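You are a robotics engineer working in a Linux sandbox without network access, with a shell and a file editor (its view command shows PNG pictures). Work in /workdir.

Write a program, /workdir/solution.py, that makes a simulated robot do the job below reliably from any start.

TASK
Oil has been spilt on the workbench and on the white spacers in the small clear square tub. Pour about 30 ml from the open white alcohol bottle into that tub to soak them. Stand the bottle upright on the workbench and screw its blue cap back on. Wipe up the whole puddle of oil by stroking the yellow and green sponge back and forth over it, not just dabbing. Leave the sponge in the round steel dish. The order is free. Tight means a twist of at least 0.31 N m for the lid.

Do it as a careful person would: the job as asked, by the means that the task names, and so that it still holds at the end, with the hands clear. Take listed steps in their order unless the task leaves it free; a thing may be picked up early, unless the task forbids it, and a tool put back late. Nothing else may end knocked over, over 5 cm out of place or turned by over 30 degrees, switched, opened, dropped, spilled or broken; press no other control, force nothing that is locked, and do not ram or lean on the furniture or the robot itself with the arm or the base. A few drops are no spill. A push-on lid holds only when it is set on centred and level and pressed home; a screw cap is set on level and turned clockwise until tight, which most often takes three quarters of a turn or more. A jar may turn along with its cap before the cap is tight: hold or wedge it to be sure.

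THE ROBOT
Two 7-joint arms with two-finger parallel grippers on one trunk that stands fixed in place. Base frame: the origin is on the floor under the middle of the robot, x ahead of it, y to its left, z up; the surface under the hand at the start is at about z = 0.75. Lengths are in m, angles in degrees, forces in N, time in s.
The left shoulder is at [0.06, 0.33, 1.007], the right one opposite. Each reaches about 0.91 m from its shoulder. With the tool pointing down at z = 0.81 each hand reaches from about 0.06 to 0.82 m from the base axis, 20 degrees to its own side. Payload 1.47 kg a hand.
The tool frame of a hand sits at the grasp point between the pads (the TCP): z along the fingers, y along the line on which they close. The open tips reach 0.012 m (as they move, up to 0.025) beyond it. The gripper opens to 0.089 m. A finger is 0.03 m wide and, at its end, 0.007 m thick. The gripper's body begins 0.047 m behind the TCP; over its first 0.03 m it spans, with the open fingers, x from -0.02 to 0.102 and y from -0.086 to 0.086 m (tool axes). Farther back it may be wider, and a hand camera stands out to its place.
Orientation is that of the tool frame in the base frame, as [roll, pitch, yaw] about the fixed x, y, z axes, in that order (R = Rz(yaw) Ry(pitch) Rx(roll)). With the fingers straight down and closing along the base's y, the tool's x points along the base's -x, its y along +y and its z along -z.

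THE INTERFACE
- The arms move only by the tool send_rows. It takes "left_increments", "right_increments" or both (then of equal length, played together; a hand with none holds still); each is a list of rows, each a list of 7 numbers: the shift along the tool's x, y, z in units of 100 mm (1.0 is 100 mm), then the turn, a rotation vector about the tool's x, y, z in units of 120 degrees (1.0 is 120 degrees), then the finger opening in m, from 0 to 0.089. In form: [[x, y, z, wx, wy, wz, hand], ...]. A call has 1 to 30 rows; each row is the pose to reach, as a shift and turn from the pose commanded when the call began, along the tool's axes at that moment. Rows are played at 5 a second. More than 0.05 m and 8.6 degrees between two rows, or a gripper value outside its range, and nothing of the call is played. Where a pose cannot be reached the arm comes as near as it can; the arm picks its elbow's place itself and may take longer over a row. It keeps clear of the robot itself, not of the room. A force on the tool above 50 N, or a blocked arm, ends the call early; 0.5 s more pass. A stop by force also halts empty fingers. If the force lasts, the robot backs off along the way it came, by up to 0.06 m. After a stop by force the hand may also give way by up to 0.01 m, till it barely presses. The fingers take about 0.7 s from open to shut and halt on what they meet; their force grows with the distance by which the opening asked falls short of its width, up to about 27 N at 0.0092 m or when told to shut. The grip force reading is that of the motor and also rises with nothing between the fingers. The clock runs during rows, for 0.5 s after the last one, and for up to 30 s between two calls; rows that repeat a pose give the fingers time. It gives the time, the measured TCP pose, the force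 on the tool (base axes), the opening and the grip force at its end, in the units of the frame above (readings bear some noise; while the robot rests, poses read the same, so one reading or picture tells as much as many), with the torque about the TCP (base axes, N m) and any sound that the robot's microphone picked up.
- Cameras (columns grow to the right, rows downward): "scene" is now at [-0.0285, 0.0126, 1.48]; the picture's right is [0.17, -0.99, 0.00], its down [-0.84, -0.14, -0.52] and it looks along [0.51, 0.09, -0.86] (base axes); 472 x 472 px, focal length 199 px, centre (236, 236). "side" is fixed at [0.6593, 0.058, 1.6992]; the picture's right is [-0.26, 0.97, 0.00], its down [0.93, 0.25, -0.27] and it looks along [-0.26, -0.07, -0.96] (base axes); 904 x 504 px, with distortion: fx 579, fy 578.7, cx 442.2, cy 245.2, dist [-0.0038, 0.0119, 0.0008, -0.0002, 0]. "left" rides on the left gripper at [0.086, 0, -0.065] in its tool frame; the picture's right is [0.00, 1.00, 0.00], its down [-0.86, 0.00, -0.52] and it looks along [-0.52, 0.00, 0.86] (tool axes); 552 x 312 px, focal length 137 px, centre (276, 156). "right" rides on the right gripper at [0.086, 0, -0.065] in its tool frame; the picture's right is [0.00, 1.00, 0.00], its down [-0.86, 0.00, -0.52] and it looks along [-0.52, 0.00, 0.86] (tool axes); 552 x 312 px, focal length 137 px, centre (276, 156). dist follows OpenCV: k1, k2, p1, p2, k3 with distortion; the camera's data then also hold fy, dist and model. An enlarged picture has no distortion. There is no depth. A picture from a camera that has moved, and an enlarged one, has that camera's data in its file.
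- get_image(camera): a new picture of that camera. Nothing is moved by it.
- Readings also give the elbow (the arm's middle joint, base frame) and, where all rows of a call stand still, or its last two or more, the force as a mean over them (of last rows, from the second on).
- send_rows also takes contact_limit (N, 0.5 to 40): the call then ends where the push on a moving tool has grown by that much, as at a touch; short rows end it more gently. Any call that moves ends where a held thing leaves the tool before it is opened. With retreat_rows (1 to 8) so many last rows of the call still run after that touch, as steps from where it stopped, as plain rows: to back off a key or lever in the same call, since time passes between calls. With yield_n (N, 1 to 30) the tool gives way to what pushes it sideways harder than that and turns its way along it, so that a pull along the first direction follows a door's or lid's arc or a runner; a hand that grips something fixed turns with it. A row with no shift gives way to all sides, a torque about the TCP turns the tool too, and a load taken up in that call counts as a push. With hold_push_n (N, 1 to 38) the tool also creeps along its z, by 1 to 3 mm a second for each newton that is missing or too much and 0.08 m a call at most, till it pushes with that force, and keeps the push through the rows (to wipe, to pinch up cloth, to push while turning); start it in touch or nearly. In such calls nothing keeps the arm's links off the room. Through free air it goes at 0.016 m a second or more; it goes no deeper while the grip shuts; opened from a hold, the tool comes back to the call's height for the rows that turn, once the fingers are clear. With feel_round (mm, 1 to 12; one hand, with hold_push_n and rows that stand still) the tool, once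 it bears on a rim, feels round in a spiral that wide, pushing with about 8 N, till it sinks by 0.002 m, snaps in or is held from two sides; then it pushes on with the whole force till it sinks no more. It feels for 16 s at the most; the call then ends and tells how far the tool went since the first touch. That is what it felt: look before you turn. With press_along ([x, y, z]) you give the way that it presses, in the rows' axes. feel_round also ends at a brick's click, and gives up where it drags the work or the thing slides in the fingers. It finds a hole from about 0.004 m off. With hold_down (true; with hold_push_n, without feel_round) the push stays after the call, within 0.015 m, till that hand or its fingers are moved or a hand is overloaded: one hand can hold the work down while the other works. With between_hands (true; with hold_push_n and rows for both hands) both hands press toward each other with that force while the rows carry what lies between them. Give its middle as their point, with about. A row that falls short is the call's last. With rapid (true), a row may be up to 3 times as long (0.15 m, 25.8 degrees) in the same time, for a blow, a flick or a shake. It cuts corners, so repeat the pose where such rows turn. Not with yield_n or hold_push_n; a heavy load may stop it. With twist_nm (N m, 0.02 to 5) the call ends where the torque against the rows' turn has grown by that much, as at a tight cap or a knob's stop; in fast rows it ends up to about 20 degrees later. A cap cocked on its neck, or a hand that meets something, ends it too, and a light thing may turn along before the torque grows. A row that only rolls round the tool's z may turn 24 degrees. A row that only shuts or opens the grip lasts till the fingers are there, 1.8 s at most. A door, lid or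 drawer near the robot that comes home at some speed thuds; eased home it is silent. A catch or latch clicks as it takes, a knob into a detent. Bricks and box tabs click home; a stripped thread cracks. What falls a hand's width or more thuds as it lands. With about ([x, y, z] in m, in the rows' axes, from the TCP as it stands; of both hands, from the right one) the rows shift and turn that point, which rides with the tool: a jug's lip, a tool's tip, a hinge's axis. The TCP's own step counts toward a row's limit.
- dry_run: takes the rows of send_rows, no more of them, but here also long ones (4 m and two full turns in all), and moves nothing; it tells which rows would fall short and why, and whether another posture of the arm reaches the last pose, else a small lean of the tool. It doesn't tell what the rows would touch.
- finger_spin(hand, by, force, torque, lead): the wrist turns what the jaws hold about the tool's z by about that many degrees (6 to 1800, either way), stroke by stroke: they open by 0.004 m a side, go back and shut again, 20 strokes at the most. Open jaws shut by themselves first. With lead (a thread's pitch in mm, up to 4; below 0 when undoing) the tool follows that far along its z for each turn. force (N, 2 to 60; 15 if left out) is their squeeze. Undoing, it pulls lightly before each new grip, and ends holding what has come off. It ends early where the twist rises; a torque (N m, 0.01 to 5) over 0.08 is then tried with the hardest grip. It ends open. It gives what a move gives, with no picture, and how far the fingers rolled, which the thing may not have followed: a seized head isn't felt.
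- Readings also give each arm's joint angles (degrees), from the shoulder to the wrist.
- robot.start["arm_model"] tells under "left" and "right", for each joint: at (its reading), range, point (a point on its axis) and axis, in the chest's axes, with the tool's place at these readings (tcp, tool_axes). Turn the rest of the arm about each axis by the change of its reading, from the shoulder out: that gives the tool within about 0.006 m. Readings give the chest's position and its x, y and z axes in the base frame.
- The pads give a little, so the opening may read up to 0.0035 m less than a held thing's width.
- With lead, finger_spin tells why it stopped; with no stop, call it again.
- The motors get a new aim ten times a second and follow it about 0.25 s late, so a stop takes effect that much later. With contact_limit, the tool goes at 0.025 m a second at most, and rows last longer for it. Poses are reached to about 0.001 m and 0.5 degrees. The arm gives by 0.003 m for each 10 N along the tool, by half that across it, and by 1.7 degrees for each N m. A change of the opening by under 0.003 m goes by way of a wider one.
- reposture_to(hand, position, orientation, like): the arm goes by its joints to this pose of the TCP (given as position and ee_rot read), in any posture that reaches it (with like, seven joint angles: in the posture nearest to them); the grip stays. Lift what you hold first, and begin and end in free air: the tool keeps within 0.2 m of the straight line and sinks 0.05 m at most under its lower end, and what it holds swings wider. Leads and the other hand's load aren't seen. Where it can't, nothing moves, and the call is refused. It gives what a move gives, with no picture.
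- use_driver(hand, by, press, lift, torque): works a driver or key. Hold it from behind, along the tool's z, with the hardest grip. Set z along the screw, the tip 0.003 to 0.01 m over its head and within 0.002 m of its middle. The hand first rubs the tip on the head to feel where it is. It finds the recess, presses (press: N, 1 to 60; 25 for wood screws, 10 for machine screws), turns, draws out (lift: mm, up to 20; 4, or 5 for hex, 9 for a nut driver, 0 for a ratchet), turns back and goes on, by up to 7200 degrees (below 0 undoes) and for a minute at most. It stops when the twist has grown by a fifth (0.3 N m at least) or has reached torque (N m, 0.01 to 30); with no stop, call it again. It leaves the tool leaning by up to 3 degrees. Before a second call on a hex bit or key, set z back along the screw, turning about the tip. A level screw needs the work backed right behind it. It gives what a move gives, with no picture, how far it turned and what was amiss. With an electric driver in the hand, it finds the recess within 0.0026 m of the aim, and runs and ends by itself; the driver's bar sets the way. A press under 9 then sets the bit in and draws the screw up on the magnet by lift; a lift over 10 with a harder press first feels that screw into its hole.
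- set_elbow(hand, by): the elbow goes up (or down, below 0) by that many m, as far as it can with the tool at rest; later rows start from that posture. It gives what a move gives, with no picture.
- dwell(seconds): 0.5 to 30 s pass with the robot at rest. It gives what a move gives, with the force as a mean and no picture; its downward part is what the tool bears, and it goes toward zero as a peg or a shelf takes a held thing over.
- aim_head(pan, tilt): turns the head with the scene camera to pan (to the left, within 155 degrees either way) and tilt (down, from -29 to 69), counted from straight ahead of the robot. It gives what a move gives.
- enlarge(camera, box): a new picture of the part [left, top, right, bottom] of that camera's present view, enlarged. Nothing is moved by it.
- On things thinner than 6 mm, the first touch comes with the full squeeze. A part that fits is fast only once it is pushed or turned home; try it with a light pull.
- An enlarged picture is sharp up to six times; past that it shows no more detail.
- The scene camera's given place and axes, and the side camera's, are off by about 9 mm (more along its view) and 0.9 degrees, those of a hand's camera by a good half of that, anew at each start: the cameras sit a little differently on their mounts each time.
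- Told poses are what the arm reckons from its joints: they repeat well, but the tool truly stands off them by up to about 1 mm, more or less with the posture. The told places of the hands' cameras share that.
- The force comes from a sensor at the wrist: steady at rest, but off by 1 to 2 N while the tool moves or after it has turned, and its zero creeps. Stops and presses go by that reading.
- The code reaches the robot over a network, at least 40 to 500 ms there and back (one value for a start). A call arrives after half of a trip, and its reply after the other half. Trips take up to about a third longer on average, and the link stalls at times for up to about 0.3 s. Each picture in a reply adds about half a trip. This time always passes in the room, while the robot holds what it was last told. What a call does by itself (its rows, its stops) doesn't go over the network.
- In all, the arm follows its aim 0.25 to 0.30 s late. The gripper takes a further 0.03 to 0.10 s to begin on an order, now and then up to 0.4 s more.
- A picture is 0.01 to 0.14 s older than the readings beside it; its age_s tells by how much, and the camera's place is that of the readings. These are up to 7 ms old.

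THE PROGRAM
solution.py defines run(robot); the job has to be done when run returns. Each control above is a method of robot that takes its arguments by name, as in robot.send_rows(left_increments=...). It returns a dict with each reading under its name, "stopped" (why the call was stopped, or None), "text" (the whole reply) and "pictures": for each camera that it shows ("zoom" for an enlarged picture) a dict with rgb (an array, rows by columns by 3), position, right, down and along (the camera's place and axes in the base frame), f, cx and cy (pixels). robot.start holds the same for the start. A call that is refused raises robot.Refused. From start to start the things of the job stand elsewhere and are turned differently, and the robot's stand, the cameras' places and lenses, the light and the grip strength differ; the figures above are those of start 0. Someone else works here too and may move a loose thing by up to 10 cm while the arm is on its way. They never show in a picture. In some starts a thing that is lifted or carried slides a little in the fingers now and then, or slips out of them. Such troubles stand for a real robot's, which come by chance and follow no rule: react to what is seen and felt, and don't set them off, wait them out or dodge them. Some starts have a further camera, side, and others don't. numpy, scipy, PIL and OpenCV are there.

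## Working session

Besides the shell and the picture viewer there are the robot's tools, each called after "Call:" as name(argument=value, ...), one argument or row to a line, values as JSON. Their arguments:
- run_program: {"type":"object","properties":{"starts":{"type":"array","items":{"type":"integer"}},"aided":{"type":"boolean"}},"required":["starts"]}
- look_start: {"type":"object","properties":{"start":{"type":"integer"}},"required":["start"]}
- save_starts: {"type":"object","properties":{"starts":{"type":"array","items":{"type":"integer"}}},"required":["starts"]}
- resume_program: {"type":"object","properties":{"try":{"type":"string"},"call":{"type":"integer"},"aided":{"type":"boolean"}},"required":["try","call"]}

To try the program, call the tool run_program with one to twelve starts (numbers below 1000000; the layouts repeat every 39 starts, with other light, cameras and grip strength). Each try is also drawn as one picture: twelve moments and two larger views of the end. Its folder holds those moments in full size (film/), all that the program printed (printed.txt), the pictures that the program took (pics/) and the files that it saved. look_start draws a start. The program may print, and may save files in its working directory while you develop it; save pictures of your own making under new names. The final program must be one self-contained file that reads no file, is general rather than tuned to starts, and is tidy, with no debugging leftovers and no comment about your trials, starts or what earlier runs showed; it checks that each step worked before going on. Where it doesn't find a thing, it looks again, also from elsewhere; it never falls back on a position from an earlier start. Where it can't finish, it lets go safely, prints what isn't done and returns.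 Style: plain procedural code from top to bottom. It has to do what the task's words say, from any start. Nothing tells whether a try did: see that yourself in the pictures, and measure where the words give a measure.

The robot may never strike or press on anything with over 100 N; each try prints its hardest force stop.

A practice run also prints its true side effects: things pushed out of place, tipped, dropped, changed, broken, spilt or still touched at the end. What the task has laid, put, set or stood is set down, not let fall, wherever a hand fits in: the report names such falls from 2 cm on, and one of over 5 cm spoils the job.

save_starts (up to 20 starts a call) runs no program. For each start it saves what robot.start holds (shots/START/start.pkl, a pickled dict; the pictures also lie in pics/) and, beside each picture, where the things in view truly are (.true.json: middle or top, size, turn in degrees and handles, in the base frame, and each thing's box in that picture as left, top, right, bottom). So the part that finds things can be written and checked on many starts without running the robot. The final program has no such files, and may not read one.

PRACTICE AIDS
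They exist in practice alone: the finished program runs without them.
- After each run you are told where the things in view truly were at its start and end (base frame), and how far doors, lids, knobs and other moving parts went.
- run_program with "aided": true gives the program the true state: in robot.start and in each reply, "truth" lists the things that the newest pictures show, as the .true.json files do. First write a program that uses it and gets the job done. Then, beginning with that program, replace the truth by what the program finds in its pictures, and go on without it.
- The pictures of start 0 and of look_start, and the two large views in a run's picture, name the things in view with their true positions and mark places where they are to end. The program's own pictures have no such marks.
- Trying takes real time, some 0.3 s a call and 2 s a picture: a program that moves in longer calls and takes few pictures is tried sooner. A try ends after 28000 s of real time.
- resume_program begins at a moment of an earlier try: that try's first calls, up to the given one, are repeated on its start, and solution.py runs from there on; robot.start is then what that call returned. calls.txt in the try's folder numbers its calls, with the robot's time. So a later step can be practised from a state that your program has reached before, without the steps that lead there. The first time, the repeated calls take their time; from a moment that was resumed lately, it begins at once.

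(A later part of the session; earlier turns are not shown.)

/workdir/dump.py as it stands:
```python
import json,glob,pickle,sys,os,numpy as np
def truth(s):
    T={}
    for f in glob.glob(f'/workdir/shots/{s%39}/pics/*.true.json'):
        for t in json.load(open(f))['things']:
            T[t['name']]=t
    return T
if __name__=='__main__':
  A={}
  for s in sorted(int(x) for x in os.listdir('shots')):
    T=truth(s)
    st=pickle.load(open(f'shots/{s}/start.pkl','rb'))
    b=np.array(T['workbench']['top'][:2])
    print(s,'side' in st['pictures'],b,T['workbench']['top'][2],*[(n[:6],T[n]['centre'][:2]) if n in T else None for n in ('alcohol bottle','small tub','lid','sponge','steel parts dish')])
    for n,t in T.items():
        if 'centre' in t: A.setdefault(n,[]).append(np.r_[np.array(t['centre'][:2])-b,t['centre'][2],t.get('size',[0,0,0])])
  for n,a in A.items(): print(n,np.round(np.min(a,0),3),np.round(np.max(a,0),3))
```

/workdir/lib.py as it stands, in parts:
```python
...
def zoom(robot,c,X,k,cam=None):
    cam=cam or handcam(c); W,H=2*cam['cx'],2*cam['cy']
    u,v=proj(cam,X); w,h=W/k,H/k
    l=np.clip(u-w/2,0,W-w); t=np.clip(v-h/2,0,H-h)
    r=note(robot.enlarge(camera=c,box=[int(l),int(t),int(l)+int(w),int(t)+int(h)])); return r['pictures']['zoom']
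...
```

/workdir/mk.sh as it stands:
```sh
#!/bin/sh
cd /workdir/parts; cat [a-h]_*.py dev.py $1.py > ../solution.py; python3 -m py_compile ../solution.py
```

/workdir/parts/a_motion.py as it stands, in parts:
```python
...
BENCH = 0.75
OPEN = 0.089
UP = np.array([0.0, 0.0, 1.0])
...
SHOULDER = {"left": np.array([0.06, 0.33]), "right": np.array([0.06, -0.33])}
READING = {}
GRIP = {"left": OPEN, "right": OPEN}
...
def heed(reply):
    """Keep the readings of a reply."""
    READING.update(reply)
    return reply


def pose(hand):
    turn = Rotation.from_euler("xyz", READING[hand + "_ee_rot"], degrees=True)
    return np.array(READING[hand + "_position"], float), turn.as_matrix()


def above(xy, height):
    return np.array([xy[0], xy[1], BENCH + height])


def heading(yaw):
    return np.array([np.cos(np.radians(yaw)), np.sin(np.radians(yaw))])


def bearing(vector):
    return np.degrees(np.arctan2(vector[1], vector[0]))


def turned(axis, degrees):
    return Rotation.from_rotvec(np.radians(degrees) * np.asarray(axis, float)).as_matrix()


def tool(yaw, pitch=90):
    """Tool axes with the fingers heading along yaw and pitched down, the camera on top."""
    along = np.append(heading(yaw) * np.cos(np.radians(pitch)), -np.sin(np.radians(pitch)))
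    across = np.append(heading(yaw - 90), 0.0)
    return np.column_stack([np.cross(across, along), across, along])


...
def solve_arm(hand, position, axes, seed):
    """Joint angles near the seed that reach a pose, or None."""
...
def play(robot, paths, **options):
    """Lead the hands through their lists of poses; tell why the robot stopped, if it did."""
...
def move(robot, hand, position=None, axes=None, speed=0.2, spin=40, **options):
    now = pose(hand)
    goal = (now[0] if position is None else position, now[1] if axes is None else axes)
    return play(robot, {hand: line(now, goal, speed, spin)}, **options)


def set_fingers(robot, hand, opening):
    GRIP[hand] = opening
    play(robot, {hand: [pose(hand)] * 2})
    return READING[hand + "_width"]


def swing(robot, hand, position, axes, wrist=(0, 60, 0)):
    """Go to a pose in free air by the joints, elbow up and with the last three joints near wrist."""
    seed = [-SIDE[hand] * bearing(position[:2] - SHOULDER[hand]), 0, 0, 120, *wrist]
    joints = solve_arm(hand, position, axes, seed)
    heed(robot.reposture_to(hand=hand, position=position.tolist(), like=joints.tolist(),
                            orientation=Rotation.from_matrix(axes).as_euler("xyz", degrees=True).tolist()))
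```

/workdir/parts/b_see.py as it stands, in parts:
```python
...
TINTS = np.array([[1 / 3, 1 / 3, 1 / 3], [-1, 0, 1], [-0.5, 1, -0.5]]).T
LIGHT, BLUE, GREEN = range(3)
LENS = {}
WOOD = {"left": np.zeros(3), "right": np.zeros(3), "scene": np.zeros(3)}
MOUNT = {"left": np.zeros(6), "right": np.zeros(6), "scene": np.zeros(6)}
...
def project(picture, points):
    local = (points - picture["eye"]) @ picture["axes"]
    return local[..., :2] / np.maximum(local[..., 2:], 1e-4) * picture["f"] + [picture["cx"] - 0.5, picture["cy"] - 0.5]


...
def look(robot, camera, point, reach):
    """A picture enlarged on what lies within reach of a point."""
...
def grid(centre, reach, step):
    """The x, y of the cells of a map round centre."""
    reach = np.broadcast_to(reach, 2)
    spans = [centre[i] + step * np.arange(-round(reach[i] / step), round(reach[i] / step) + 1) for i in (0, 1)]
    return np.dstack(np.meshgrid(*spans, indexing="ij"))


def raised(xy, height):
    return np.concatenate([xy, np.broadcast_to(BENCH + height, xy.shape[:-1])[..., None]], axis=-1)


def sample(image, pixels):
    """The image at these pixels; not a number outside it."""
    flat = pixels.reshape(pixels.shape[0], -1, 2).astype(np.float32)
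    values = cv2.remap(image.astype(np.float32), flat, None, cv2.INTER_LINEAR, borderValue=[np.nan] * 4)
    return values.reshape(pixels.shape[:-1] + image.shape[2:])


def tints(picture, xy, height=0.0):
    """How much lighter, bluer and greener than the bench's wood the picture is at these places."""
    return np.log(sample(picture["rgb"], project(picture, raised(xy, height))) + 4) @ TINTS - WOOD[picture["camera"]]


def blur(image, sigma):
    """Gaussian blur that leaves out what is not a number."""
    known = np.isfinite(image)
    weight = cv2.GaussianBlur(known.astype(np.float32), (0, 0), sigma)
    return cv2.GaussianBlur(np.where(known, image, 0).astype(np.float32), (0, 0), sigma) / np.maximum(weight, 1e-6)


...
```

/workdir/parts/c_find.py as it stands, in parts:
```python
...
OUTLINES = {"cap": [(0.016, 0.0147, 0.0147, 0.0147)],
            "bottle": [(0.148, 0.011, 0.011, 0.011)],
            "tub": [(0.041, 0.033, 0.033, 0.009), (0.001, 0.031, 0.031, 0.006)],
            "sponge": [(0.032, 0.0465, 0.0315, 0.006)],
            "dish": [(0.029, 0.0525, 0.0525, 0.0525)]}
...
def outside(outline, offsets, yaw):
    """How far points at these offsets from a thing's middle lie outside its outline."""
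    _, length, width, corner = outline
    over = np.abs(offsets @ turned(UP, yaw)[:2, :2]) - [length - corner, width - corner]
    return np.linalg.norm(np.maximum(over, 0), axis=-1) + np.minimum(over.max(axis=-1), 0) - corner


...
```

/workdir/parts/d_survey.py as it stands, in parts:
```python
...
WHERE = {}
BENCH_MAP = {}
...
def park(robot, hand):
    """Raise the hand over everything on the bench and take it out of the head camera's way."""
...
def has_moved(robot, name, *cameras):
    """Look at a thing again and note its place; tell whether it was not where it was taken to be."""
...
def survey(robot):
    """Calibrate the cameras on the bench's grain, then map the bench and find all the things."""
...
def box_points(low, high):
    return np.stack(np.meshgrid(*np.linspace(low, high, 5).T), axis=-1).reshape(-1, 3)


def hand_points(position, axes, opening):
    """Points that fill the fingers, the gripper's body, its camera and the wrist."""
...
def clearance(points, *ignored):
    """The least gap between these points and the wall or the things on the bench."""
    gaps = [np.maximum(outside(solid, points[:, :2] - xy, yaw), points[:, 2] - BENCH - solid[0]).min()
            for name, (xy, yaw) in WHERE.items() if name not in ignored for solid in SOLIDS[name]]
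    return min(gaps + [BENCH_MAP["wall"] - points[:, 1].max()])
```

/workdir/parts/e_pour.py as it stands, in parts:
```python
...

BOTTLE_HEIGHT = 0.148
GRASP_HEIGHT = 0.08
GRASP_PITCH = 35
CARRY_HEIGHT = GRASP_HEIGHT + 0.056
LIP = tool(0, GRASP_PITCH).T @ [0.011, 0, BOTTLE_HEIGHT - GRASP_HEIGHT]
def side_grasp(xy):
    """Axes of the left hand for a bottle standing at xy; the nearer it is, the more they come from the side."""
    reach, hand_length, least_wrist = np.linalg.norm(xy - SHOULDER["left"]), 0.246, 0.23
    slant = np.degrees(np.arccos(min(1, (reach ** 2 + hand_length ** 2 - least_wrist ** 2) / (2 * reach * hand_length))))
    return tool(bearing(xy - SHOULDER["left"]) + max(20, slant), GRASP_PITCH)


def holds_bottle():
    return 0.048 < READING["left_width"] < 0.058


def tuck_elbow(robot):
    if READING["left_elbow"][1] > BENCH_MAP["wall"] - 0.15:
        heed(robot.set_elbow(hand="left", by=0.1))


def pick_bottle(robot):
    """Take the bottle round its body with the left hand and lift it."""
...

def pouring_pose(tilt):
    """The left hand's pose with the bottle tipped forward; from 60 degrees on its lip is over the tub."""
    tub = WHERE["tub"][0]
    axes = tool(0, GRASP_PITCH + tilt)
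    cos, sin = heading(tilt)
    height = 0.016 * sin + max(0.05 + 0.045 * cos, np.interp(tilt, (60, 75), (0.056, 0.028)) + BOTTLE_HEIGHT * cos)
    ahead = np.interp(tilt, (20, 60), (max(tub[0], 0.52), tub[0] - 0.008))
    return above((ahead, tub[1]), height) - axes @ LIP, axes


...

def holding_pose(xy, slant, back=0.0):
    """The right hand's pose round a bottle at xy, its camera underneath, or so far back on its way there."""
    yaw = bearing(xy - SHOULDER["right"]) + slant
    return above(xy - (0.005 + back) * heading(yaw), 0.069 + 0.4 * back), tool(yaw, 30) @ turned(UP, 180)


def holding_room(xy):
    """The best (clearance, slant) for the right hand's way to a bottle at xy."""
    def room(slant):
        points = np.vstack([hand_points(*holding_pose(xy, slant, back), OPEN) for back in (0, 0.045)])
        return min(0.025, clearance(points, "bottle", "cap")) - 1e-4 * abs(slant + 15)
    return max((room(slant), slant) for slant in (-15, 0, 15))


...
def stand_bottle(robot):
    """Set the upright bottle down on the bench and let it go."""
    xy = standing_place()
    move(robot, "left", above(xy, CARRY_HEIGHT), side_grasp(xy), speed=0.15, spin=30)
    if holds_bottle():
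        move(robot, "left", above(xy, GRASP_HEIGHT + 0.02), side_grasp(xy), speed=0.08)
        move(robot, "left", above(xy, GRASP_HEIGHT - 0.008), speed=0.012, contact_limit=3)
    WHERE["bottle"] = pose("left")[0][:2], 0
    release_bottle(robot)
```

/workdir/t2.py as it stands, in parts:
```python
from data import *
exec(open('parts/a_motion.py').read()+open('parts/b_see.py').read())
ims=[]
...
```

```bash
cd /workdir && cat e4.py e5.py e6.py | cut -c1-220 | head -90; ls runs/009_start5
```

```text
def run(robot):
    note(robot.start)
    G['left']=0.0
    b=np.array([0.471,0.227,0.824])
    az=np.degrees(np.arctan2(b[1]+0.33,b[0]-0.06))
    Rr=tool(az-15,30,False); d=Rr[:,2]*[1,1,0]; d/=np.linalg.norm(d); g=np.r_[b[:2],0.819]-0.005*d
    move(robot,'right',g-0.04*d+[0,0,0.005],Rr)
    move(robot,'right',g,Rr,contact_limit=4)
    move(robot,'right',grip=0.0)
    pic(robot,'right'); print(tr('alcohol bottle'))
    b=np.array(tr('alcohol bottle')['centre'])
    yaw=130
    move(robot,'left',np.r_[b[:2]+[0.002,0.001],0.94],tool(yaw,90,True))
    pic(robot,'left'); print(tr('lid'),S['text'])
    move(robot,'left',np.r_[b[:2]+[0.002,0.001],0.929],v=0.02); print(tr('lid'))
    move(robot,'left',hold=9,hold_push_n=8,feel_round=4); print(tr('lid'))
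    zoom(robot,'left',np.r_[b[:2],0.9],3)
    for i in range(5):
        p,R=pose('left')
        r=follow(robot,'left',[(p,R@rod([0,0,1],np.radians(a))) for a in range(6,61,6)],hold_push_n=5,twist_nm=0.4); print(tr('lid'),tr('alcohol bottle'))
        if r['stopped']: break
    zoom(robot,'left',np.r_[b[:2],0.9],3)
    for i in range(2):
        r=note(robot.finger_spin(hand='left',by=720,force=20,torque=0.45,lead=3)); C['left']=None
        show('left','spin'); print(tr('lid'),tr('alcohol bottle'))
        zoom(robot,'left',np.r_[b[:2],0.9],3)
    move(robot,'left',grip=0.0)
    for i in range(5):
        p,R=aim('left')
        r=follow(robot,'left',[(p,R@rod([0,0,1],np.radians(a))) for a in (1,2,2,2)]); print(tr('lid'),tr('alcohol bottle'),S['right_ft_torque'])
    move(robot,'left',grip=0.06)
    move(robot,'left',np.r_[b[:2],1.0])
    move(robot,'right',grip=0.089)
    move(robot,'right',g-0.10*d+[0,0,0.06],Rr)
    zoom(robot,'right',np.r_[b[:2],0.88],3); print(tr('lid'),tr('alcohol bottle'))
def run(robot):
    note(robot.start)
    sp=tr('sponge'); c=np.array(sp['centre']); k=np.array(sp['corners'])[:,:2]; dish=np.array(tr('steel parts dish')['centre']); bench=np.array(tr('workbench')['top'])
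    e=max(k[1]-k[0],k[2]-k[1],key=np.linalg.norm); yaw=(np.degrees(np.arctan2(e[1],e[0]))+90)%180-90
    pud=bench+[-0.28,0.105,0]
    note(robot.aim_head(pan=0,tilt=52))
    sc=pic(robot,'scene')
    R=tool(yaw,90,True); p=np.r_[c[:2],0.95]
    q,e=ik('right',[20,0,0,120,0,60,0],p,R); print(q,e)
    repost(robot,'right',p,R,q)
    zoom(robot,'scene',pud,6,sc)
    pic(robot,'right')
    move(robot,'right',np.r_[c[:2],0.81])
    pic(robot,'right')
    move(robot,'right',np.r_[c[:2],0.786],contact_limit=4)
    for w in (0.06,0.052,0.045):
        move(robot,'right',grip=w); print(tr('sponge'))
    pic(robot,'right')
    move(robot,'right',np.r_[c[:2],0.84]); print(tr('sponge'))
    R=tool(0,90,True)
    move(robot,'right',np.r_[pud[:2]+[0,-0.06],0.84],R); print(tr('sponge'))
    move(robot,'right',np.r_[pud[:2]+[0,-0.06],0.795],R)
    for z in (0.788,0.785,0.783,0.781):
        move(robot,'right',np.r_[pud[:2]+[0,-0.06],z],R,hold=3); print(S['right_mean force'],tr('sponge'))
    for n in range(3):
        p,R=pose('right')
        follow(robot,'right',[(p+[0,0.06*(1-np.cos(a)),0],R) for a in np.linspace(0,2*np.pi,21)[1:]],hold_push_n=5); print(tr('sponge'))
        pic(robot,'right')
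        R=tool(0,90,True)
        move(robot,'right',np.r_[pud[:2]+[0,-0.06],0.84],R)
        move(robot,'right',np.r_[pud[:2]+[0,-0.2],0.86],R)
        zoom(robot,'scene',pud,6,sc)
        if n<2:
            move(robot,'right',np.r_[pud[:2]+[0,-0.06],0.82],R)
            move(robot,'right',np.r_[pud[:2]+[0,-0.06],0.784],R,v=0.05)
    move(robot,'right',np.r_[dish[:2],0.86],R); print(tr('sponge'))
    pic(robot,'right')
    for z in (0.82,0.81,0.805,0.80,0.795,0.791):
        move(robot,'right',np.r_[dish[:2],z],R,v=0.05,hold=2); print(S['right_mean force'],tr('sponge'),tr('steel parts dish'))
    move(robot,'right',grip=0.072); print(tr('sponge'),tr('steel parts dish'))
    move(robot,'right',np.r_[dish[:2],0.9],R,v=0.08); print(tr('sponge'),tr('steel parts dish'))
    zoom(robot,'right',dish,2)
    move(robot,'right',np.r_[dish[:2]+[-0.15,-0.1],1.0],R)
    zoom(robot,'scene',dish,6,sc)
def run(robot):
    note(robot.start)
    dish=np.array([0.587,-0.288,0.765]); R=tool(0,90,True)
    sc=pic(robot,'scene')
    for sx in (-1,1,-1):
        xy=dish[:2]+[0.024*sx,0]
        move(robot,'right',np.r_[xy,0.85],R,grip=0.028)
        for z in (0.815,0.805,0.795,0.787):
            move(robot,'right',np.r_[xy,z],R,v=0.05); print(tr('sponge'))
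        move(robot,'right',np.r_[xy,0.86],R,v=0.1); print(tr('sponge'),tr('steel parts dish'))
        zoom(robot,'right',dish,1.6)
calls.txt
film
film.png
pics
printed.txt
solution.py
```

```bash
cd /workdir && cat mont.py; ls runs/009_start5/pics/*.png; python3 - <<'E'
from data import *
fs=sorted(glob.glob('runs/009_start5/pics/*zoom.png'))
ims=[Image.open(f).convert('RGB') for f in fs]
W=Image.new('RGB',(3*400,2*400))
for i,m in enumerate(ims[:6]):
    m.thumbnail((400,400)); W.paste(m,(400*(i%3),400*(i//3)))
W.save('v/a.png')
E
```

```text
import sys
from PIL import Image, ImageDraw
def mont(files,out,cols=3,scale=1.0):
    ims=[Image.open(f).convert('RGB') if isinstance(f,str) else Image.fromarray(f) for f in files]
    ims=[i.resize((int(i.width*scale),int(i.height*scale)),Image.LANCZOS) for i in ims]
    w=max(i.width for i in ims);h=max(i.height for i in ims)
    W=Image.new('RGB',(w*min(cols,len(ims)),h*((len(ims)+cols-1)//cols)))
    for k,i in enumerate(ims):
        W.paste(i,(k%cols*w,k//cols*h))
        if isinstance(files[k],str): ImageDraw.Draw(W).text((k%cols*w+2,k//cols*h+2),files[k].split('/')[-1],fill=(255,255,0))
    W.save(out)
if __name__=='__main__':
    mont(sys.argv[3:],'/workdir/v/m.png',int(sys.argv[1]),float(sys.argv[2]))
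runs/009_start5/pics/000_left.png
runs/009_start5/pics/000_right.png
runs/009_start5/pics/000_scene.png
runs/009_start5/pics/000_side.png
runs/009_start5/pics/002_scene.png
runs/009_start5/pics/004_zoom.png
runs/009_start5/pics/005_right.png
runs/009_start5/pics/007_right.png
runs/009_start5/pics/013_right.png
runs/009_start5/pics/025_right.png
runs/009_start5/pics/028_zoom.png
runs/009_start5/pics/033_right.png
runs/009_start5/pics/037_zoom.png
runs/009_start5/pics/042_right.png
runs/009_start5/pics/045_zoom.png
runs/009_start5/pics/047_right.png
runs/009_start5/pics/059_zoom.png
runs/009_start5/pics/061_zoom.png
```

View /workdir/v/a.png

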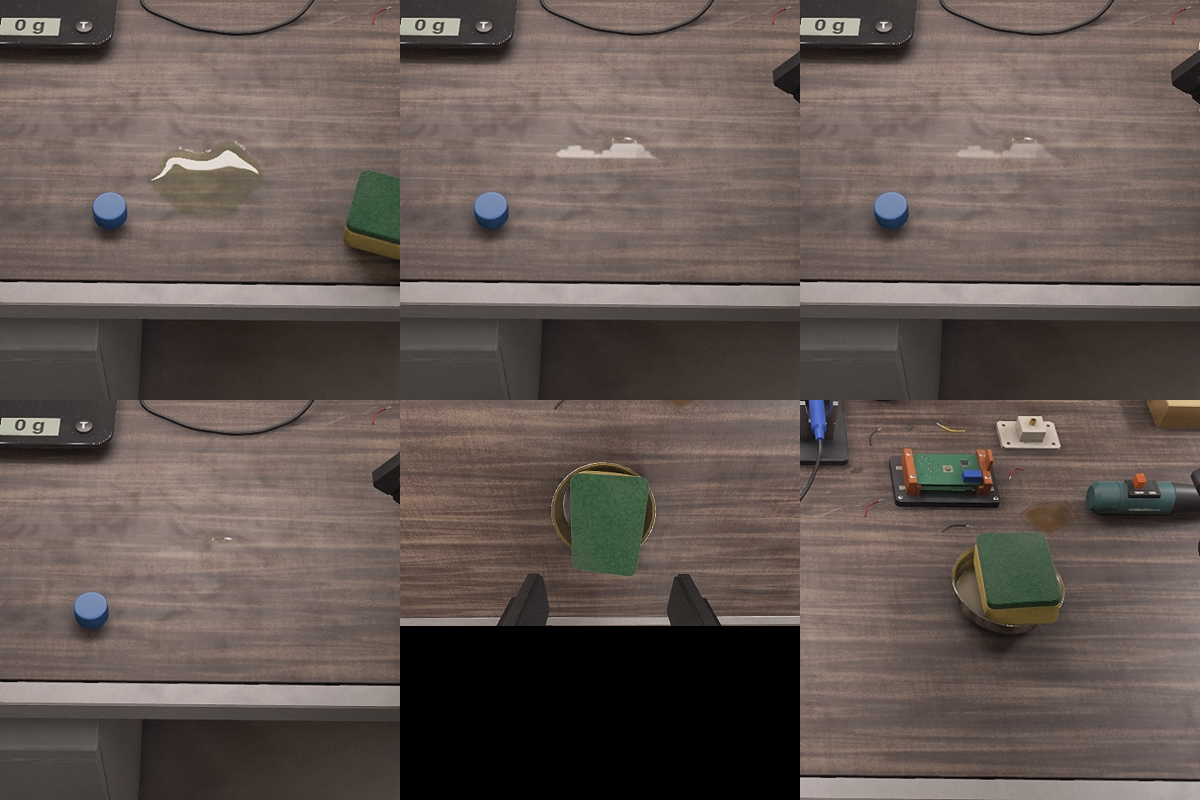

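```bash
cd /workdir && python3 - <<'E'
import re
p='parts/a_motion.py'; s=open(p).read()
s=s.replace('''    joints = solve_arm(hand, position, axes, seed)
''','''    joints = solve_arm(hand, position, axes, seed)
    if joints is None:
        raise RuntimeError(f"the {hand} hand cannot reach {position.round(2)}")
''')
open(p,'w').write(s)

p='parts/e_pour.py'; s=open(p).read()
a=s.index('def pouring_pose'); b=s.index('def holding_pose')
s=s[:a]+'''def pouring_pose(tilt, lift=0.0):
    """The left hand's pose with the bottle tipped forward and its lip over the tub."""
    axes = tool(0, GRASP_PITCH + tilt)
    cos, sin = heading(tilt)
    height = 0.016 * sin + max(0.05 + 0.045 * cos, np.interp(tilt, (60, 75), (0.056, 0.028)) + BOTTLE_HEIGHT * cos)
    return above(WHERE["tub"][0] + [0.003, 0], height + lift) - axes @ LIP, axes


def tip(robot, tilts):
    """Lead the bottle through these tilts, five a second."""
    stopped = play(robot, {"left": [pouring_pose(tilt) for tilt in tilts]})
    if stopped or not holds_bottle():
        raise RuntimeError(f"pouring broke off: {stopped or 'the bottle left the hand'}")


def layer_height(empty, now):
    """How well, and up to what height, a layer of liquid in the tub explains the change between two pictures."""
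    change = blur((np.log(now["rgb"] + 4.0) - np.log(empty["rgb"] + 4.0)) @ TINTS, 0.8)
    xy, yaw = WHERE["tub"]
    normals = np.repeat(heading(yaw + np.arange(0, 360, 90)).T, 40, axis=0)
    edge = xy + 0.03 * normals + np.tile(np.linspace(-0.029, 0.029, 40), 4)[:, None] * normals[:, ::-1] * [-1, 1]
    facing = ((now["eye"][:2] - edge) * normals).sum(axis=1) > 0.05
    shifts = grid((0, 0), (12, 12), 1).reshape(-1, 1, 2)

    def contrast(image, height, chosen):
        inner, outer = (sample(image, project(now, raised((edge + gap * normals)[chosen], height)) + shifts)
                        for gap in (-0.0009, 0.0009))
        return np.clip(np.nan_to_num(inner - outer), -0.08, 0.08).mean(axis=1)

    heights = np.arange(0.002, 0.022, 0.0002)
    floor = contrast(change @ [0.25, 0.5, 1], 0.0015, facing)
    surface = change @ [-0.25, 0.5, 1]
    fits = np.array([contrast(surface, height, slice(None)) + 0.5 * floor for height in heights]).max(axis=1)
    return fits.max(), heights[fits.argmax()]


def see_tub(robot):
    return look(robot, "right", above(WHERE["tub"][0], 0.028), 0.055)


def tub_has_gone(before, now):
    """Whether the tub's bluish tint has left a part of its place between two pictures."""
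    xy, yaw = WHERE["tub"]
    rim, cells = OUTLINES["tub"][0], grid(xy, 0.04, 0.002)
    change = blur(tints(now, cells, rim[0]) - tints(before, cells, rim[0]), 2)
    return np.percentile(change[outside(rim, cells - xy, yaw) < 0][:, BLUE], 10) < -0.05


def aim_at_tub(robot):
    """Bring the bottle over the tub and the right hand's camera low beside it; give that camera's picture."""
    for _ in range(5):
        swing(robot, "left", *pouring_pose(SAFE_TILT, 0.04))
        move(robot, "left", *pouring_pose(SAFE_TILT))
        tuck_elbow(robot)
        if has_moved(robot, "tub", "left"):
            continue
        beside = WHERE["tub"][0] - 0.24 * heading(80)
        swing(robot, "right", above(beside, 0.16), tool(75, 30), wrist=(-30, -30, 0))
        move(robot, "right", above(beside, 0.07), tool(75, 30))
        before = see_tub(robot)
        if not has_moved(robot, "tub", "left"):
            tip(robot, np.linspace(SAFE_TILT, FIRST_TILT, 9)[1:])
            tuck_elbow(robot)
            picture = see_tub(robot)
            if not tub_has_gone(before, picture):
                return picture
        leave_tub(robot)
    raise RuntimeError("the tub does not stay where it is seen")


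def leave_tub(robot):
    """Tip the bottle back till nothing can run out and take the right hand away."""
    tilt = np.degrees(np.arccos(pose("left")[1][2, 0])) - GRASP_PITCH
    tip(robot, np.linspace(tilt, SAFE_TILT, 9)[1:])
    park(robot, "right")


def pour(robot):
    """Pour in short spurts, each tipped as far as the layer in the tub still calls for."""
    empty = aim_at_tub(robot)
    tilt, last_tilt, step, poured = FIRST_TILT, 98, 3, 0
    for _ in range(25):
        tilt += step
        tip(robot, tilt - np.r_[4.5, 3, 1.8, 0.7, np.zeros(6), 1.5, 3.5, 5, 6, 6, 6])
        picture = see_tub(robot)
        if tub_has_gone(empty, picture):
            leave_tub(robot)
            empty, step = aim_at_tub(robot), 0
            tip(robot, np.linspace(FIRST_TILT, tilt - 6, 8))
            continue
        fit, height = layer_height(empty, picture)
        gain = max(0, (height - TUB_FLOOR) * TUB_AREA * 1e6 - poured) if fit > 0.06 else 0
        poured += gain
        log('POUR tilt %.1f fit %.3f h %.1f poured %.1f' % (tilt, fit, height * 1e3, poured))
        if fit > 0.03:
            last_tilt = min(last_tilt, tilt + 1.5 * POUR_ML / ML_PER_DEGREE)
        if poured > POUR_ML - 3 or tilt > last_tilt:
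            break
        step = 2.5 if fit < 0.03 else np.clip(gain / ML_PER_DEGREE + (min(8, POUR_ML - poured) - gain) / 5, -1, 1.2)
    leave_tub(robot)
    return poured


'''+s[b:]
s=s.replace('''BOTTLE_HEIGHT = 0.148
''','''POUR_ML = 30
ML_PER_DEGREE = 8
SAFE_TILT, FIRST_TILT = 58, 72
TUB_FLOOR, TUB_AREA = 0.003, 0.054 ** 2
BOTTLE_HEIGHT = 0.148
''')
s=s.replace('''CARRY_HEIGHT = GRASP_HEIGHT + 0.056''','''CARRY_HEIGHT = GRASP_HEIGHT + 0.1''')
s=s.replace('''    move(robot, "left", above(xy, CARRY_HEIGHT), side_grasp(xy), speed=0.15, spin=30)
''','''    move(robot, "left", *pouring_pose(SAFE_TILT, 0.04))
    swing(robot, "left", above(xy, CARRY_HEIGHT), side_grasp(xy), wrist=(0, -30, 0))
''')
open(p,'w').write(s)
E
cat > parts/f_cap.py <<'E'


# ---------------------------------------------------------------- capping

TIGHT = 0.31
CAP_GRASP = 0.028
CAP_OPENING = 0.055
ON_RIM = BOTTLE_HEIGHT + CAP_GRASP


def hover(robot, hand, xy, yaw):
    """Swing a hand that points down to a place high over xy."""
    roll = (yaw - bearing(xy - SHOULDER[hand]) + 180) % 360 - 180
    swing(robot, hand, above(xy, 0.26), tool(yaw), wrist=(0, 60, roll))


def rise(robot, hand, height=0.26):
    """Raise a hand straight up; a stop on the way, as when something leaves the fingers, does not end this."""
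    for _ in range(3):
        if pose(hand)[0][2] < BENCH + height - 0.01:
            move(robot, hand, above(pose(hand)[0], height))


def holds_cap():
    return 0.025 < READING["left_width"] < 0.033


def pick_cap(robot):
    """Take the cap from above with the left hand and lift it."""
    for _ in range(8):
        xy = WHERE["cap"][0]
        ahead = bearing(xy - SHOULDER["left"])
        yaw = ahead + max(range(-150, 151, 15), key=lambda roll: 1e-5 * roll + min(
            0.04, clearance(hand_points(above(xy, CAP_GRASP), tool(ahead + roll), CAP_OPENING), "cap")))
        hover(robot, "left", xy, yaw)
        GRIP["left"] = CAP_OPENING
        move(robot, "left", above(xy, CAP_GRASP + 0.04))
        if not has_moved(robot, "cap", "left"):
            if not move(robot, "left", above(WHERE["cap"][0], CAP_GRASP), tool(yaw), contact_limit=5):
                set_fingers(robot, "left", 0)
                move(robot, "left", above(WHERE["cap"][0], CAP_GRASP + 0.05), tool(yaw), speed=0.06)
        rise(robot, "left")
        if holds_cap():
            return
        set_fingers(robot, "left", CAP_OPENING)
    raise RuntimeError("the cap could not be picked up")


def find_mouth(robot):
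    """Hold the cap over the bottle's mouth, the wrist wound back for screwing."""
    for _ in range(5):
        xy = WHERE["bottle"][0]
        hover(robot, "left", xy, bearing(xy - SHOULDER["left"]) + 155)
        move(robot, "left", above(xy, ON_RIM + 0.055))
        if not has_moved(robot, "bottle", "left"):
            return
        rise(robot, "left")
    raise RuntimeError("the bottle does not stay where it is seen")


def steady_bottle(robot):
    """Take hold of the standing bottle with the right hand; tell whether that worked."""
    xy = WHERE["bottle"][0]
    slant = holding_room(xy)[1]
    position, axes = holding_pose(xy, slant, 0.1)
    swing(robot, "right", position + 0.07 * UP - 0.03 * axes[:, 2], axes, wrist=(-60, -50, -140))
    move(robot, "right", position, axes)
    move(robot, "right", *holding_pose(xy, slant, 0.05))
    if has_moved(robot, "bottle", "left") or move(robot, "right", *holding_pose(xy, slant), contact_limit=4):
        return False
    return 0.048 < set_fingers(robot, "right", 0) < 0.058


def free_bottle(robot):
    """Open the right hand, draw it back along its fingers and park it."""
    set_fingers(robot, "right", OPEN)
    position, axes = pose("right")
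    move(robot, "right", position - 0.1 * axes[:, 2], speed=0.12)
    park(robot, "right")


def seat_cap(robot):
    """Set the cap level on the neck; tell whether it sank over the rim."""
    has_moved(robot, "bottle", "left")
    xy, axes = WHERE["bottle"][0], tool(bearing(pose("left")[1][:, 0]))
    move(robot, "left", above(xy, ON_RIM + 0.012), axes, speed=0.08)
    move(robot, "left", above(xy, ON_RIM + 0.002), axes, contact_limit=4)
    if holds_cap():
        play(robot, {"left": [pose("left")] * 10}, hold_push_n=8, feel_round=4)
    return holds_cap() and pose("left")[0][2] < BENCH + ON_RIM - 0.005


def roll_cap(robot, angles, **options):
    position, axes = pose("left")
    return play(robot, {"left": [(position, axes @ turned(UP, angle)) for angle in angles]}, **options)


def tighten_cap(robot):
    """Turn the seated cap clockwise, taking a new grip where the wrist runs out; tell whether it came tight."""
    for _ in range(4):
        slack = READING["left_ft_torque"][2]
        if roll_cap(robot, np.arange(6, READING["left_joint angles"][6] + 150, 6), hold_push_n=5, twist_nm=1.2 * TIGHT):
            for _ in range(8):
                if READING["left_ft_torque"][2] - slack > 1.5 * TIGHT:
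                    return True
                roll_cap(robot, [2, 2])
        set_fingers(robot, "left", CAP_OPENING)
        roll_cap(robot, np.arange(-20, -181, -20))
        set_fingers(robot, "left", 0)
    return False


def cap_bottle(robot):
    """Screw the cap on with the left hand while the right one holds the bottle."""
    for _ in range(5):
        if not holds_cap():
            pick_cap(robot)
        find_mouth(robot)
        if not holds_cap():
            continue
        seated = steady_bottle(robot) and seat_cap(robot)
        tight = seated and tighten_cap(robot)
        if seated:
            set_fingers(robot, "left", CAP_OPENING)
            del WHERE["cap"]
        rise(robot, "left")
        free_bottle(robot)
        if seated:
            park(robot, "left")
            return tight
    raise RuntimeError("the cap could not be set on the bottle")
E
cat > parts/g_wipe.py <<'E'


# ---------------------------------------------------------------- wiping

SPONGE_GRASP = 0.036
SPONGE_SQUEEZE = 0.045


def holds_sponge():
    return GRIP["right"] == SPONGE_SQUEEZE and READING["right_grasp_force"] > 1.5


def pick_sponge(robot):
    """Take the sponge across its width with the right hand and lift it."""
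    for _ in range(8):
        xy, yaw = WHERE["sponge"]
        yaw = (yaw + 90) % 180 - 90
        rise(robot, "right")
        set_fingers(robot, "right", OPEN)
        hover(robot, "right", xy, yaw)
        move(robot, "right", above(xy, SPONGE_GRASP + 0.06))
        if has_moved(robot, "sponge", "right"):
            continue
        xy, axes = WHERE["sponge"][0], tool(yaw + (WHERE["sponge"][1] - yaw + 90) % 180 - 90)
        if not move(robot, "right", above(xy, SPONGE_GRASP), axes, contact_limit=5):
            set_fingers(robot, "right", SPONGE_SQUEEZE)
            move(robot, "right", above(xy, SPONGE_GRASP + 0.05), axes, speed=0.06)
            if holds_sponge():
                return
    raise RuntimeError("the sponge could not be picked up")


def wiping_lanes(oil, yaw, margin):
    """The ends of side-by-side strokes with which a sponge lying along yaw covers the oil and a margin round it."""
    _, length, width, _ = OUTLINES["sponge"][0]
    axes = np.array([heading(yaw), heading(yaw + 90)])
    low, high = (oil @ axes.T).min(axis=0) - margin, (oil @ axes.T).max(axis=0) + margin
    middle, half = (low + high) / 2, np.maximum((high - low) / 2 - [length, width - 0.01], [0.008, 0.035])
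    return [[(middle + [offset, end * half[1]]) @ axes for end in (-1, 1)]
            for offset in np.linspace(-half[0], half[0], 2 + int(half[0] / width))]


def plan_wiping(oil):
    """The yaw and the lanes that leave the widest margin and keep clear of the things nearby."""
    def worth(plan):
        yaw, margin = plan
        sponge = box_points((-0.048, -0.033, 0), (0.048, 0.033, SPONGE_GRASP)) @ tool(yaw).T
        body = np.vstack([sponge, hand_points(np.zeros(3), tool(yaw), SPONGE_SQUEEZE)])
        points = np.vstack([above(end, SPONGE_GRASP) + body for lane in wiping_lanes(oil, yaw, margin) for end in lane])
        return 2 * min(0.008, clearance(points, "sponge")) + margin - 1e-5 * abs(yaw)
    yaw, margin = max(((yaw, margin) for yaw in range(-105, 181, 15) for margin in (0.012, 0.018, 0.025)), key=worth)
    return yaw, wiping_lanes(oil, yaw, margin)


def stroke(robot, yaw, start, end):
    """Rub the sponge back and forth between two places; tell whether it stayed in the hand."""
    move(robot, "right", above((start + end) / 2, SPONGE_GRASP + 0.045), tool(yaw))
    if holds_sponge():
        move(robot, "right", above((start + end) / 2, SPONGE_GRASP), tool(yaw), speed=0.06)
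        swings = np.sin(np.linspace(0, 10 * np.pi, 76)[1:])
        play(robot, {"right": [(above((start + end + part * (end - start)) / 2, SPONGE_GRASP), tool(yaw))
                               for part in swings]}, hold_push_n=5)
        rise(robot, "right", SPONGE_GRASP + 0.045)
    return holds_sponge()
E
cat > parts/dev.py <<'E'


# ---- development only
import pickle,base64,zlib,traceback,warnings
warnings.simplefilter('ignore')
np.set_printoptions(precision=4,suppress=True,linewidth=200)
def log(*a):
    with open('log.txt','a') as f: print(*a,file=f)
class Logged:
    def __init__(s,r): s.r=r; s.start=r.start; s.Refused=r.Refused; s.n=0
    def __getattr__(s,name):
        f=getattr(s.r,name)
        def g(**kw):
            s.n+=1
            try: r=f(**kw)
            except s.Refused as e:
                log('#%d'%s.n,name,'REFUSED',e); raise
            hs=[h for h in ('left','right') if h+'_increments' in kw or kw.get('hand')==h]
            opt={k:v for k,v in kw.items() if not k.endswith('increments') and k not in('position','orientation','like','hand')}
            if not hs or hs[0]+'_position' not in r: log('#%d'%s.n,name,opt)
            else:
              for h in hs:
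                log('#%d'%s.n,name[:5],opt or '','t',r['t'],h[0].upper(),r[h+'_position'],[round(x) for x in r[h+'_ee_rot']],'F',r[h+'_contact_force'],'Mz',r[h+'_ft_torque'][2],'w',round(1000*r[h+'_width'],1),r[h+'_grasp_force'],'q',[int(x) for x in r[h+'_joint angles']],(r.get('stopped') or '')[:110],r.get('heard') or '')
              for l in r['text'].split('\n'):
                if l and not l.startswith(('t:','left_','right_','chest','head','left joints','right joints','truth','heard')) and l!=r.get('stopped'): log('    >>',l[:200])
            return r
        return g
def tr(n):
    return next(({k:v for k,v in t.items() if k not in ('size','name','box')} for t in READING.get('truth',[]) if t['name']==n),None)
def traced(name):
    f=globals()[name]
    def g(*a,**k):
        r=f(*a,**k)
        if name=='spot': log('  spot',a[0],a[1]['camera'],a[3],r and '%.2f %s %d'%r) if (r or a[3]<0.2) else None
        else: log('==',name,*[x for x in a if isinstance(x,str)],'->',r if not isinstance(r,dict) else '')
        return r
    globals()[name]=g
for n in 'spot search_again survey pick_bottle aim_at_tub pour stand_bottle pick_cap find_mouth steady_bottle seat_cap tighten_cap cap_bottle pick_sponge plan_wiping stroke wipe oil_left put_sponge'.split():
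    if n in globals(): traced(n)
def save(robot):
    pickle.dump((MOUNT,WOOD),open('mount.pkl','wb'))
    pickle.dump(dict(MOUNT=MOUNT,WOOD=WOOD,WHERE=WHERE,GRIP=GRIP,BENCH_MAP=BENCH_MAP,READING={'arm_model':READING['arm_model']},LENS={k:dict(v,rgb=v['rgb']*0) for k,v in LENS.items()}),open('state%d.pkl'%robot.n,'wb'))
def restore(text):
    for k,v in pickle.loads(zlib.decompress(base64.b64decode(text))).items(): globals()[k].update(v)
def weigh(robot,bench=None):
    if bench is None: c=BENCH_MAP['cells'][BENCH_MAP['bare']]; bench=np.array([c[:,0].min()+0.378,c[:,1].max()-0.698]); bench=np.round((bench-[0.02,0])/0.05)*0.05+[0.02,0]
    xy=bench+[-0.03,0.285]; R=tool(0,35)
    move(robot,'left',*pouring_pose(SAFE_TILT,0.04))
    swing(robot,'left',above(xy,CARRY_HEIGHT),R,wrist=(0,-30,0))
    move(robot,'right',above(bench+[-0.1,0],0.2))
    move(robot,'left',above(xy,0.115),R,speed=0.1)
    move(robot,'left',above(xy,0.09),R,speed=0.012,contact_limit=3)
    set_fingers(robot,'left',0.075); robot.dwell(seconds=0.6)
    p=look(robot,'right',above(bench+[-0.095,0.285],0.018),0.03); cv2.imwrite('scale.png',p['rgb'][...,::-1])
    set_fingers(robot,'left',0)
    move(robot,'left',above(xy,CARRY_HEIGHT),R,speed=0.08)
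    park(robot,'right')
    swing(robot,'left',*pouring_pose(SAFE_TILT,0.04))
E
cat > parts/s4.py <<'E'
def run(robot):
    robot=Logged(robot); heed(robot.start)
    survey(robot); log(WHERE); save(robot)
    pick_bottle(robot)
    print('poured',pour(robot))
    weigh(robot)
    stand_bottle(robot); save(robot)
    print('tight',cap_bottle(robot)); save(robot)
    oil=BENCH_MAP['oil']
    see=lambda: look(robot,'scene',above(oil.mean(0),0),0.1)
    see()
    pick_sponge(robot)
    yaw,lanes=plan_wiping(oil)
    for lane in lanes: stroke(robot,yaw,*lane)
    move(robot,'right',above(WHERE['dish'][0]-[0.086,0],0.14),tool(0))
    see(); has_moved(robot,'dish','right'); save(robot)
E
./mk.sh s4; cat > lg.py <<'E'
import sys,re
a,b=int(sys.argv[2]),int(sys.argv[3]); n=0
for l in open(sys.argv[1]+'/log.txt'):
    m=re.match(r'#(\d+)',l)
    if m: n=int(m[1])
    if a<=n<=b and 'dwell' not in l and ('enlarge' not in l or len(sys.argv)>4):
        l=re.sub(r'(\d\.\d{3})\d+',r'\1',l.rstrip()) if len(sys.argv)<5 else l.rstrip()
        print(l.replace(', ',' ').replace('send_ ','').replace('array','').replace('np.int64','').replace('[0.','[.').replace(' 0.',' .').replace("'",'')[:230])
E
```

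```text
(no output)
```

Call:
run_program(
  starts=[3,26],
)

```text
start 3: the program crashed; ended at 60 s after 22 calls; force stops 0; side effects: alcohol is still touched; picture: runs/015_start3/film.png
truly, at the start (base frame, m): alcohol bottle middle [0.53, 0.15, 0.824], turned -90.0 degrees; small tub middle [0.53, 0.27, 0.771], turned -90.0 degrees; workbench top [0.77, -0.1, 0.75], turned -90.0 degrees; sponge middle [0.51, -0.15, 0.766]; steel parts dish middle [0.64, -0.12, 0.765], turned -90.0 degrees; nylon spacer middle [0.518, 0.258, 0.76], turned -90.0 degrees; nylon spacer middle [0.518, 0.282, 0.76], turned -90.0 degrees; lid middle [0.46, 0.09, 0.758], turned -90.0 degrees; nylon spacer middle [0.532, 0.27, 0.76], turned -90.0 degrees; bench scale tare button middle [0.674, 0.13, 0.769], slid to -0.0 (shut 0.0, open 0.002); pack checker middle [0.716, 0.322, 0.769], turned -90.0 degrees
truly, at the end (base frame, m): alcohol bottle middle [0.53, 0.15, 0.925], turned -90.0 degrees; small tub middle [0.53, 0.27, 0.771], turned -90.0 degrees; workbench top [0.77, -0.1, 0.75], turned -90.0 degrees; sponge middle [0.51, -0.15, 0.766]; steel parts dish middle [0.64, -0.12, 0.765], turned -90.0 degrees; lid middle [0.46, 0.09, 0.758], turned -90.0 degrees; nylon spacer middle [0.518, 0.258, 0.76], turned -90.0 degrees; nylon spacer middle [0.532, 0.27, 0.76], turned -90.0 degrees; nylon spacer middle [0.518, 0.282, 0.76], turned -90.0 degrees; bench scale tare button middle [0.674, 0.13, 0.769], slid to -0.0 (shut 0.0, open 0.002); checker button middle [0.682, 0.322, 0.768], slid to -0.0 (shut 0.0, open 0.002); bench scale middle [0.76, 0.185, 0.759], turned -90.0 degrees; pack checker middle [0.716, 0.322, 0.769], turned -90.0 degrees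; iron cord middle [0.767, -0.01, 0.757]; charger switch middle [0.742, 0.413, 0.772], slid to 0.0 (shut 0.0, open 0.01); flux brush middle [0.842, 0.075, 0.754], turned -8.0 degrees
truly, parts that move: bench scale tare button slides from 0 (shut) to 2 (open) mm: -0 at the start, -0 to -0 on the way, -0 at the end; sprung jaw of the board holder slides from 0 (shut) to 14 (open) mm: 3.8 at the start, 3.8 to 3.8 on the way, 3.8 at the end; rotary tool switch slides from 0 (shut) to 10 (open) mm: 0 at the start, 0 to 0 on the way, 0 at the end; checker button slides from 0 (shut) to 2 (open) mm: -0 at the start, -0 to -0 on the way, -0 at the end; top drawer unit drawer slides from 0 (shut) to 455 (open) mm: 0 at the start, 0 to 0 on the way, 0 at the end; charger switch slides from 0 (shut) to 10 (open) mm: 0 at the start, 0 to 0 on the way, 0 at the end
Traceback (most recent call last):
  File "solution.py", line 920, in run
    print('poured',pour(robot))
                   ~~~~^^^^^^^
  File "solution.py", line 890, in g
    r=f(*a,**k)
  File "solution.py", line 599, in pour
    empty = aim_at_tub(robot)
  File "solution.py", line 890, in g
    r=f(*a,**k)
  File "solution.py", line 571, in aim_at_tub
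    swing(robot, "left", *pouring_pose(SAFE_TILT, 0.04))
    ~~~~~^^^^^^^^^^^^^^^^^^^^^^^^^^^^^^^^^^^^^^^^^^^^^^^
  File "solution.py", line 128, in swing
    heed(robot.reposture_to(hand=hand, position=position.tolist(), like=joints.tolist(),
         ~~~~~~~~~~~~~~~~~~^^^^^^^^^^^^^^^^^^^^^^^^^^^^^^^^^^^^^^^^^^^^^^^^^^^^^^^^^^^^^
  File "solution.py", line 872, in g
    try: r=f(**kw)
           ~^^^^^^
Refused: it found no way there; nothing moved

start 26: the program crashed; ended at 58 s after 22 calls; force stops 0; side effects: alcohol is still touched; picture: runs/015_start26/film.png
truly, at the start (base frame, m): alcohol bottle middle [0.536, 0.165, 0.824], turned -79.0 degrees; small tub middle [0.666, 0.325, 0.771], turned 61.0 degrees; workbench top [0.87, -0.15, 0.75], turned -90.0 degrees; sponge middle [0.611, -0.27, 0.766]; steel parts dish middle [0.738, -0.143, 0.765], turned -158.0 degrees; lid middle [0.56, 0.04, 0.758], turned -90.0 degrees; nylon spacer middle [0.664, 0.326, 0.76], turned 61.0 degrees; nylon spacer middle [0.671, 0.309, 0.76], turned 61.0 degrees; nylon spacer middle [0.682, 0.33, 0.76], turned 61.0 degrees
truly, at the end (base frame, m): alcohol bottle middle [0.536, 0.164, 0.924], turned -79.0 degrees; small tub middle [0.666, 0.325, 0.771], turned 61.0 degrees; workbench top [0.87, -0.15, 0.75], turned -90.0 degrees; sponge middle [0.611, -0.27, 0.766]; steel parts dish middle [0.738, -0.143, 0.765], turned -158.0 degrees; lid middle [0.56, 0.04, 0.758], turned -90.0 degrees; nylon spacer middle [0.671, 0.309, 0.76], turned 61.0 degrees; nylon spacer middle [0.664, 0.326, 0.76], turned 61.0 degrees; nylon spacer middle [0.682, 0.33, 0.76], turned 61.0 degrees; bench scale tare button middle [0.774, 0.08, 0.769], slid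 to -0.0 (shut 0.0, open 0.002); checker button middle [0.782, 0.272, 0.768], slid to -0.0 (shut 0.0, open 0.002); pack checker middle [0.816, 0.272, 0.769], turned -90.0 degrees; bench scale middle [0.86, 0.135, 0.759], turned -90.0 degrees; charger switch middle [0.842, 0.363, 0.772], slid to 0.0 (shut 0.0, open 0.01); iron cord middle [0.867, -0.06, 0.757]; pack charger middle [0.861, 0.4, 0.769], turned -90.0 degrees
truly, parts that move: sprung jaw of the board holder slides from 0 (shut) to 14 (open) mm: 3.8 at the start, 3.8 to 3.8 on the way, 3.8 at the end; rotary tool switch slides from 0 (shut) to 10 (open) mm: 0 at the start, 0 to 0 on the way, 0 at the end; checker button slides from 0 (shut) to 2 (open) mm: -0 at the start, -0 to -0 on the way, -0 at the end; bench scale tare button slides from 0 (shut) to 2 (open) mm: -0 at the start, -0 to -0 on the way, -0 at the end; charger switch slides from 0 (shut) to 10 (open) mm: 0 at the start, 0 to 0 on the way, 0 at the end; top drawer unit drawer slides from 0 (shut) to 455 (open) mm: 0 at the start, 0 to 0 on the way, 0 at the end
Traceback (most recent call last):
  File "solution.py", line 920, in run
    print('poured',pour(robot))
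                   ~~~~^^^^^^^
  File "solution.py", line 890, in g
    r=f(*a,**k)
  File "solution.py", line 599, in pour
    empty = aim_at_tub(robot)
  File "solution.py", line 890, in g
    r=f(*a,**k)
  File "solution.py", line 571, in aim_at_tub
    swing(robot, "left", *pouring_pose(SAFE_TILT, 0.04))
    ~~~~~^^^^^^^^^^^^^^^^^^^^^^^^^^^^^^^^^^^^^^^^^^^^^^^
  File "solution.py", line 128, in swing
    heed(robot.reposture_to(hand=hand, position=position.tolist(), like=joints.tolist(),
         ~~~~~~~~~~~~~~~~~~^^^^^^^^^^^^^^^^^^^^^^^^^^^^^^^^^^^^^^^^^^^^^^^^^^^^^^^^^^^^^
  File "solution.py", line 872, in g
    try: r=f(**kw)
           ~^^^^^^
Refused: it found no way there; nothing moved
```

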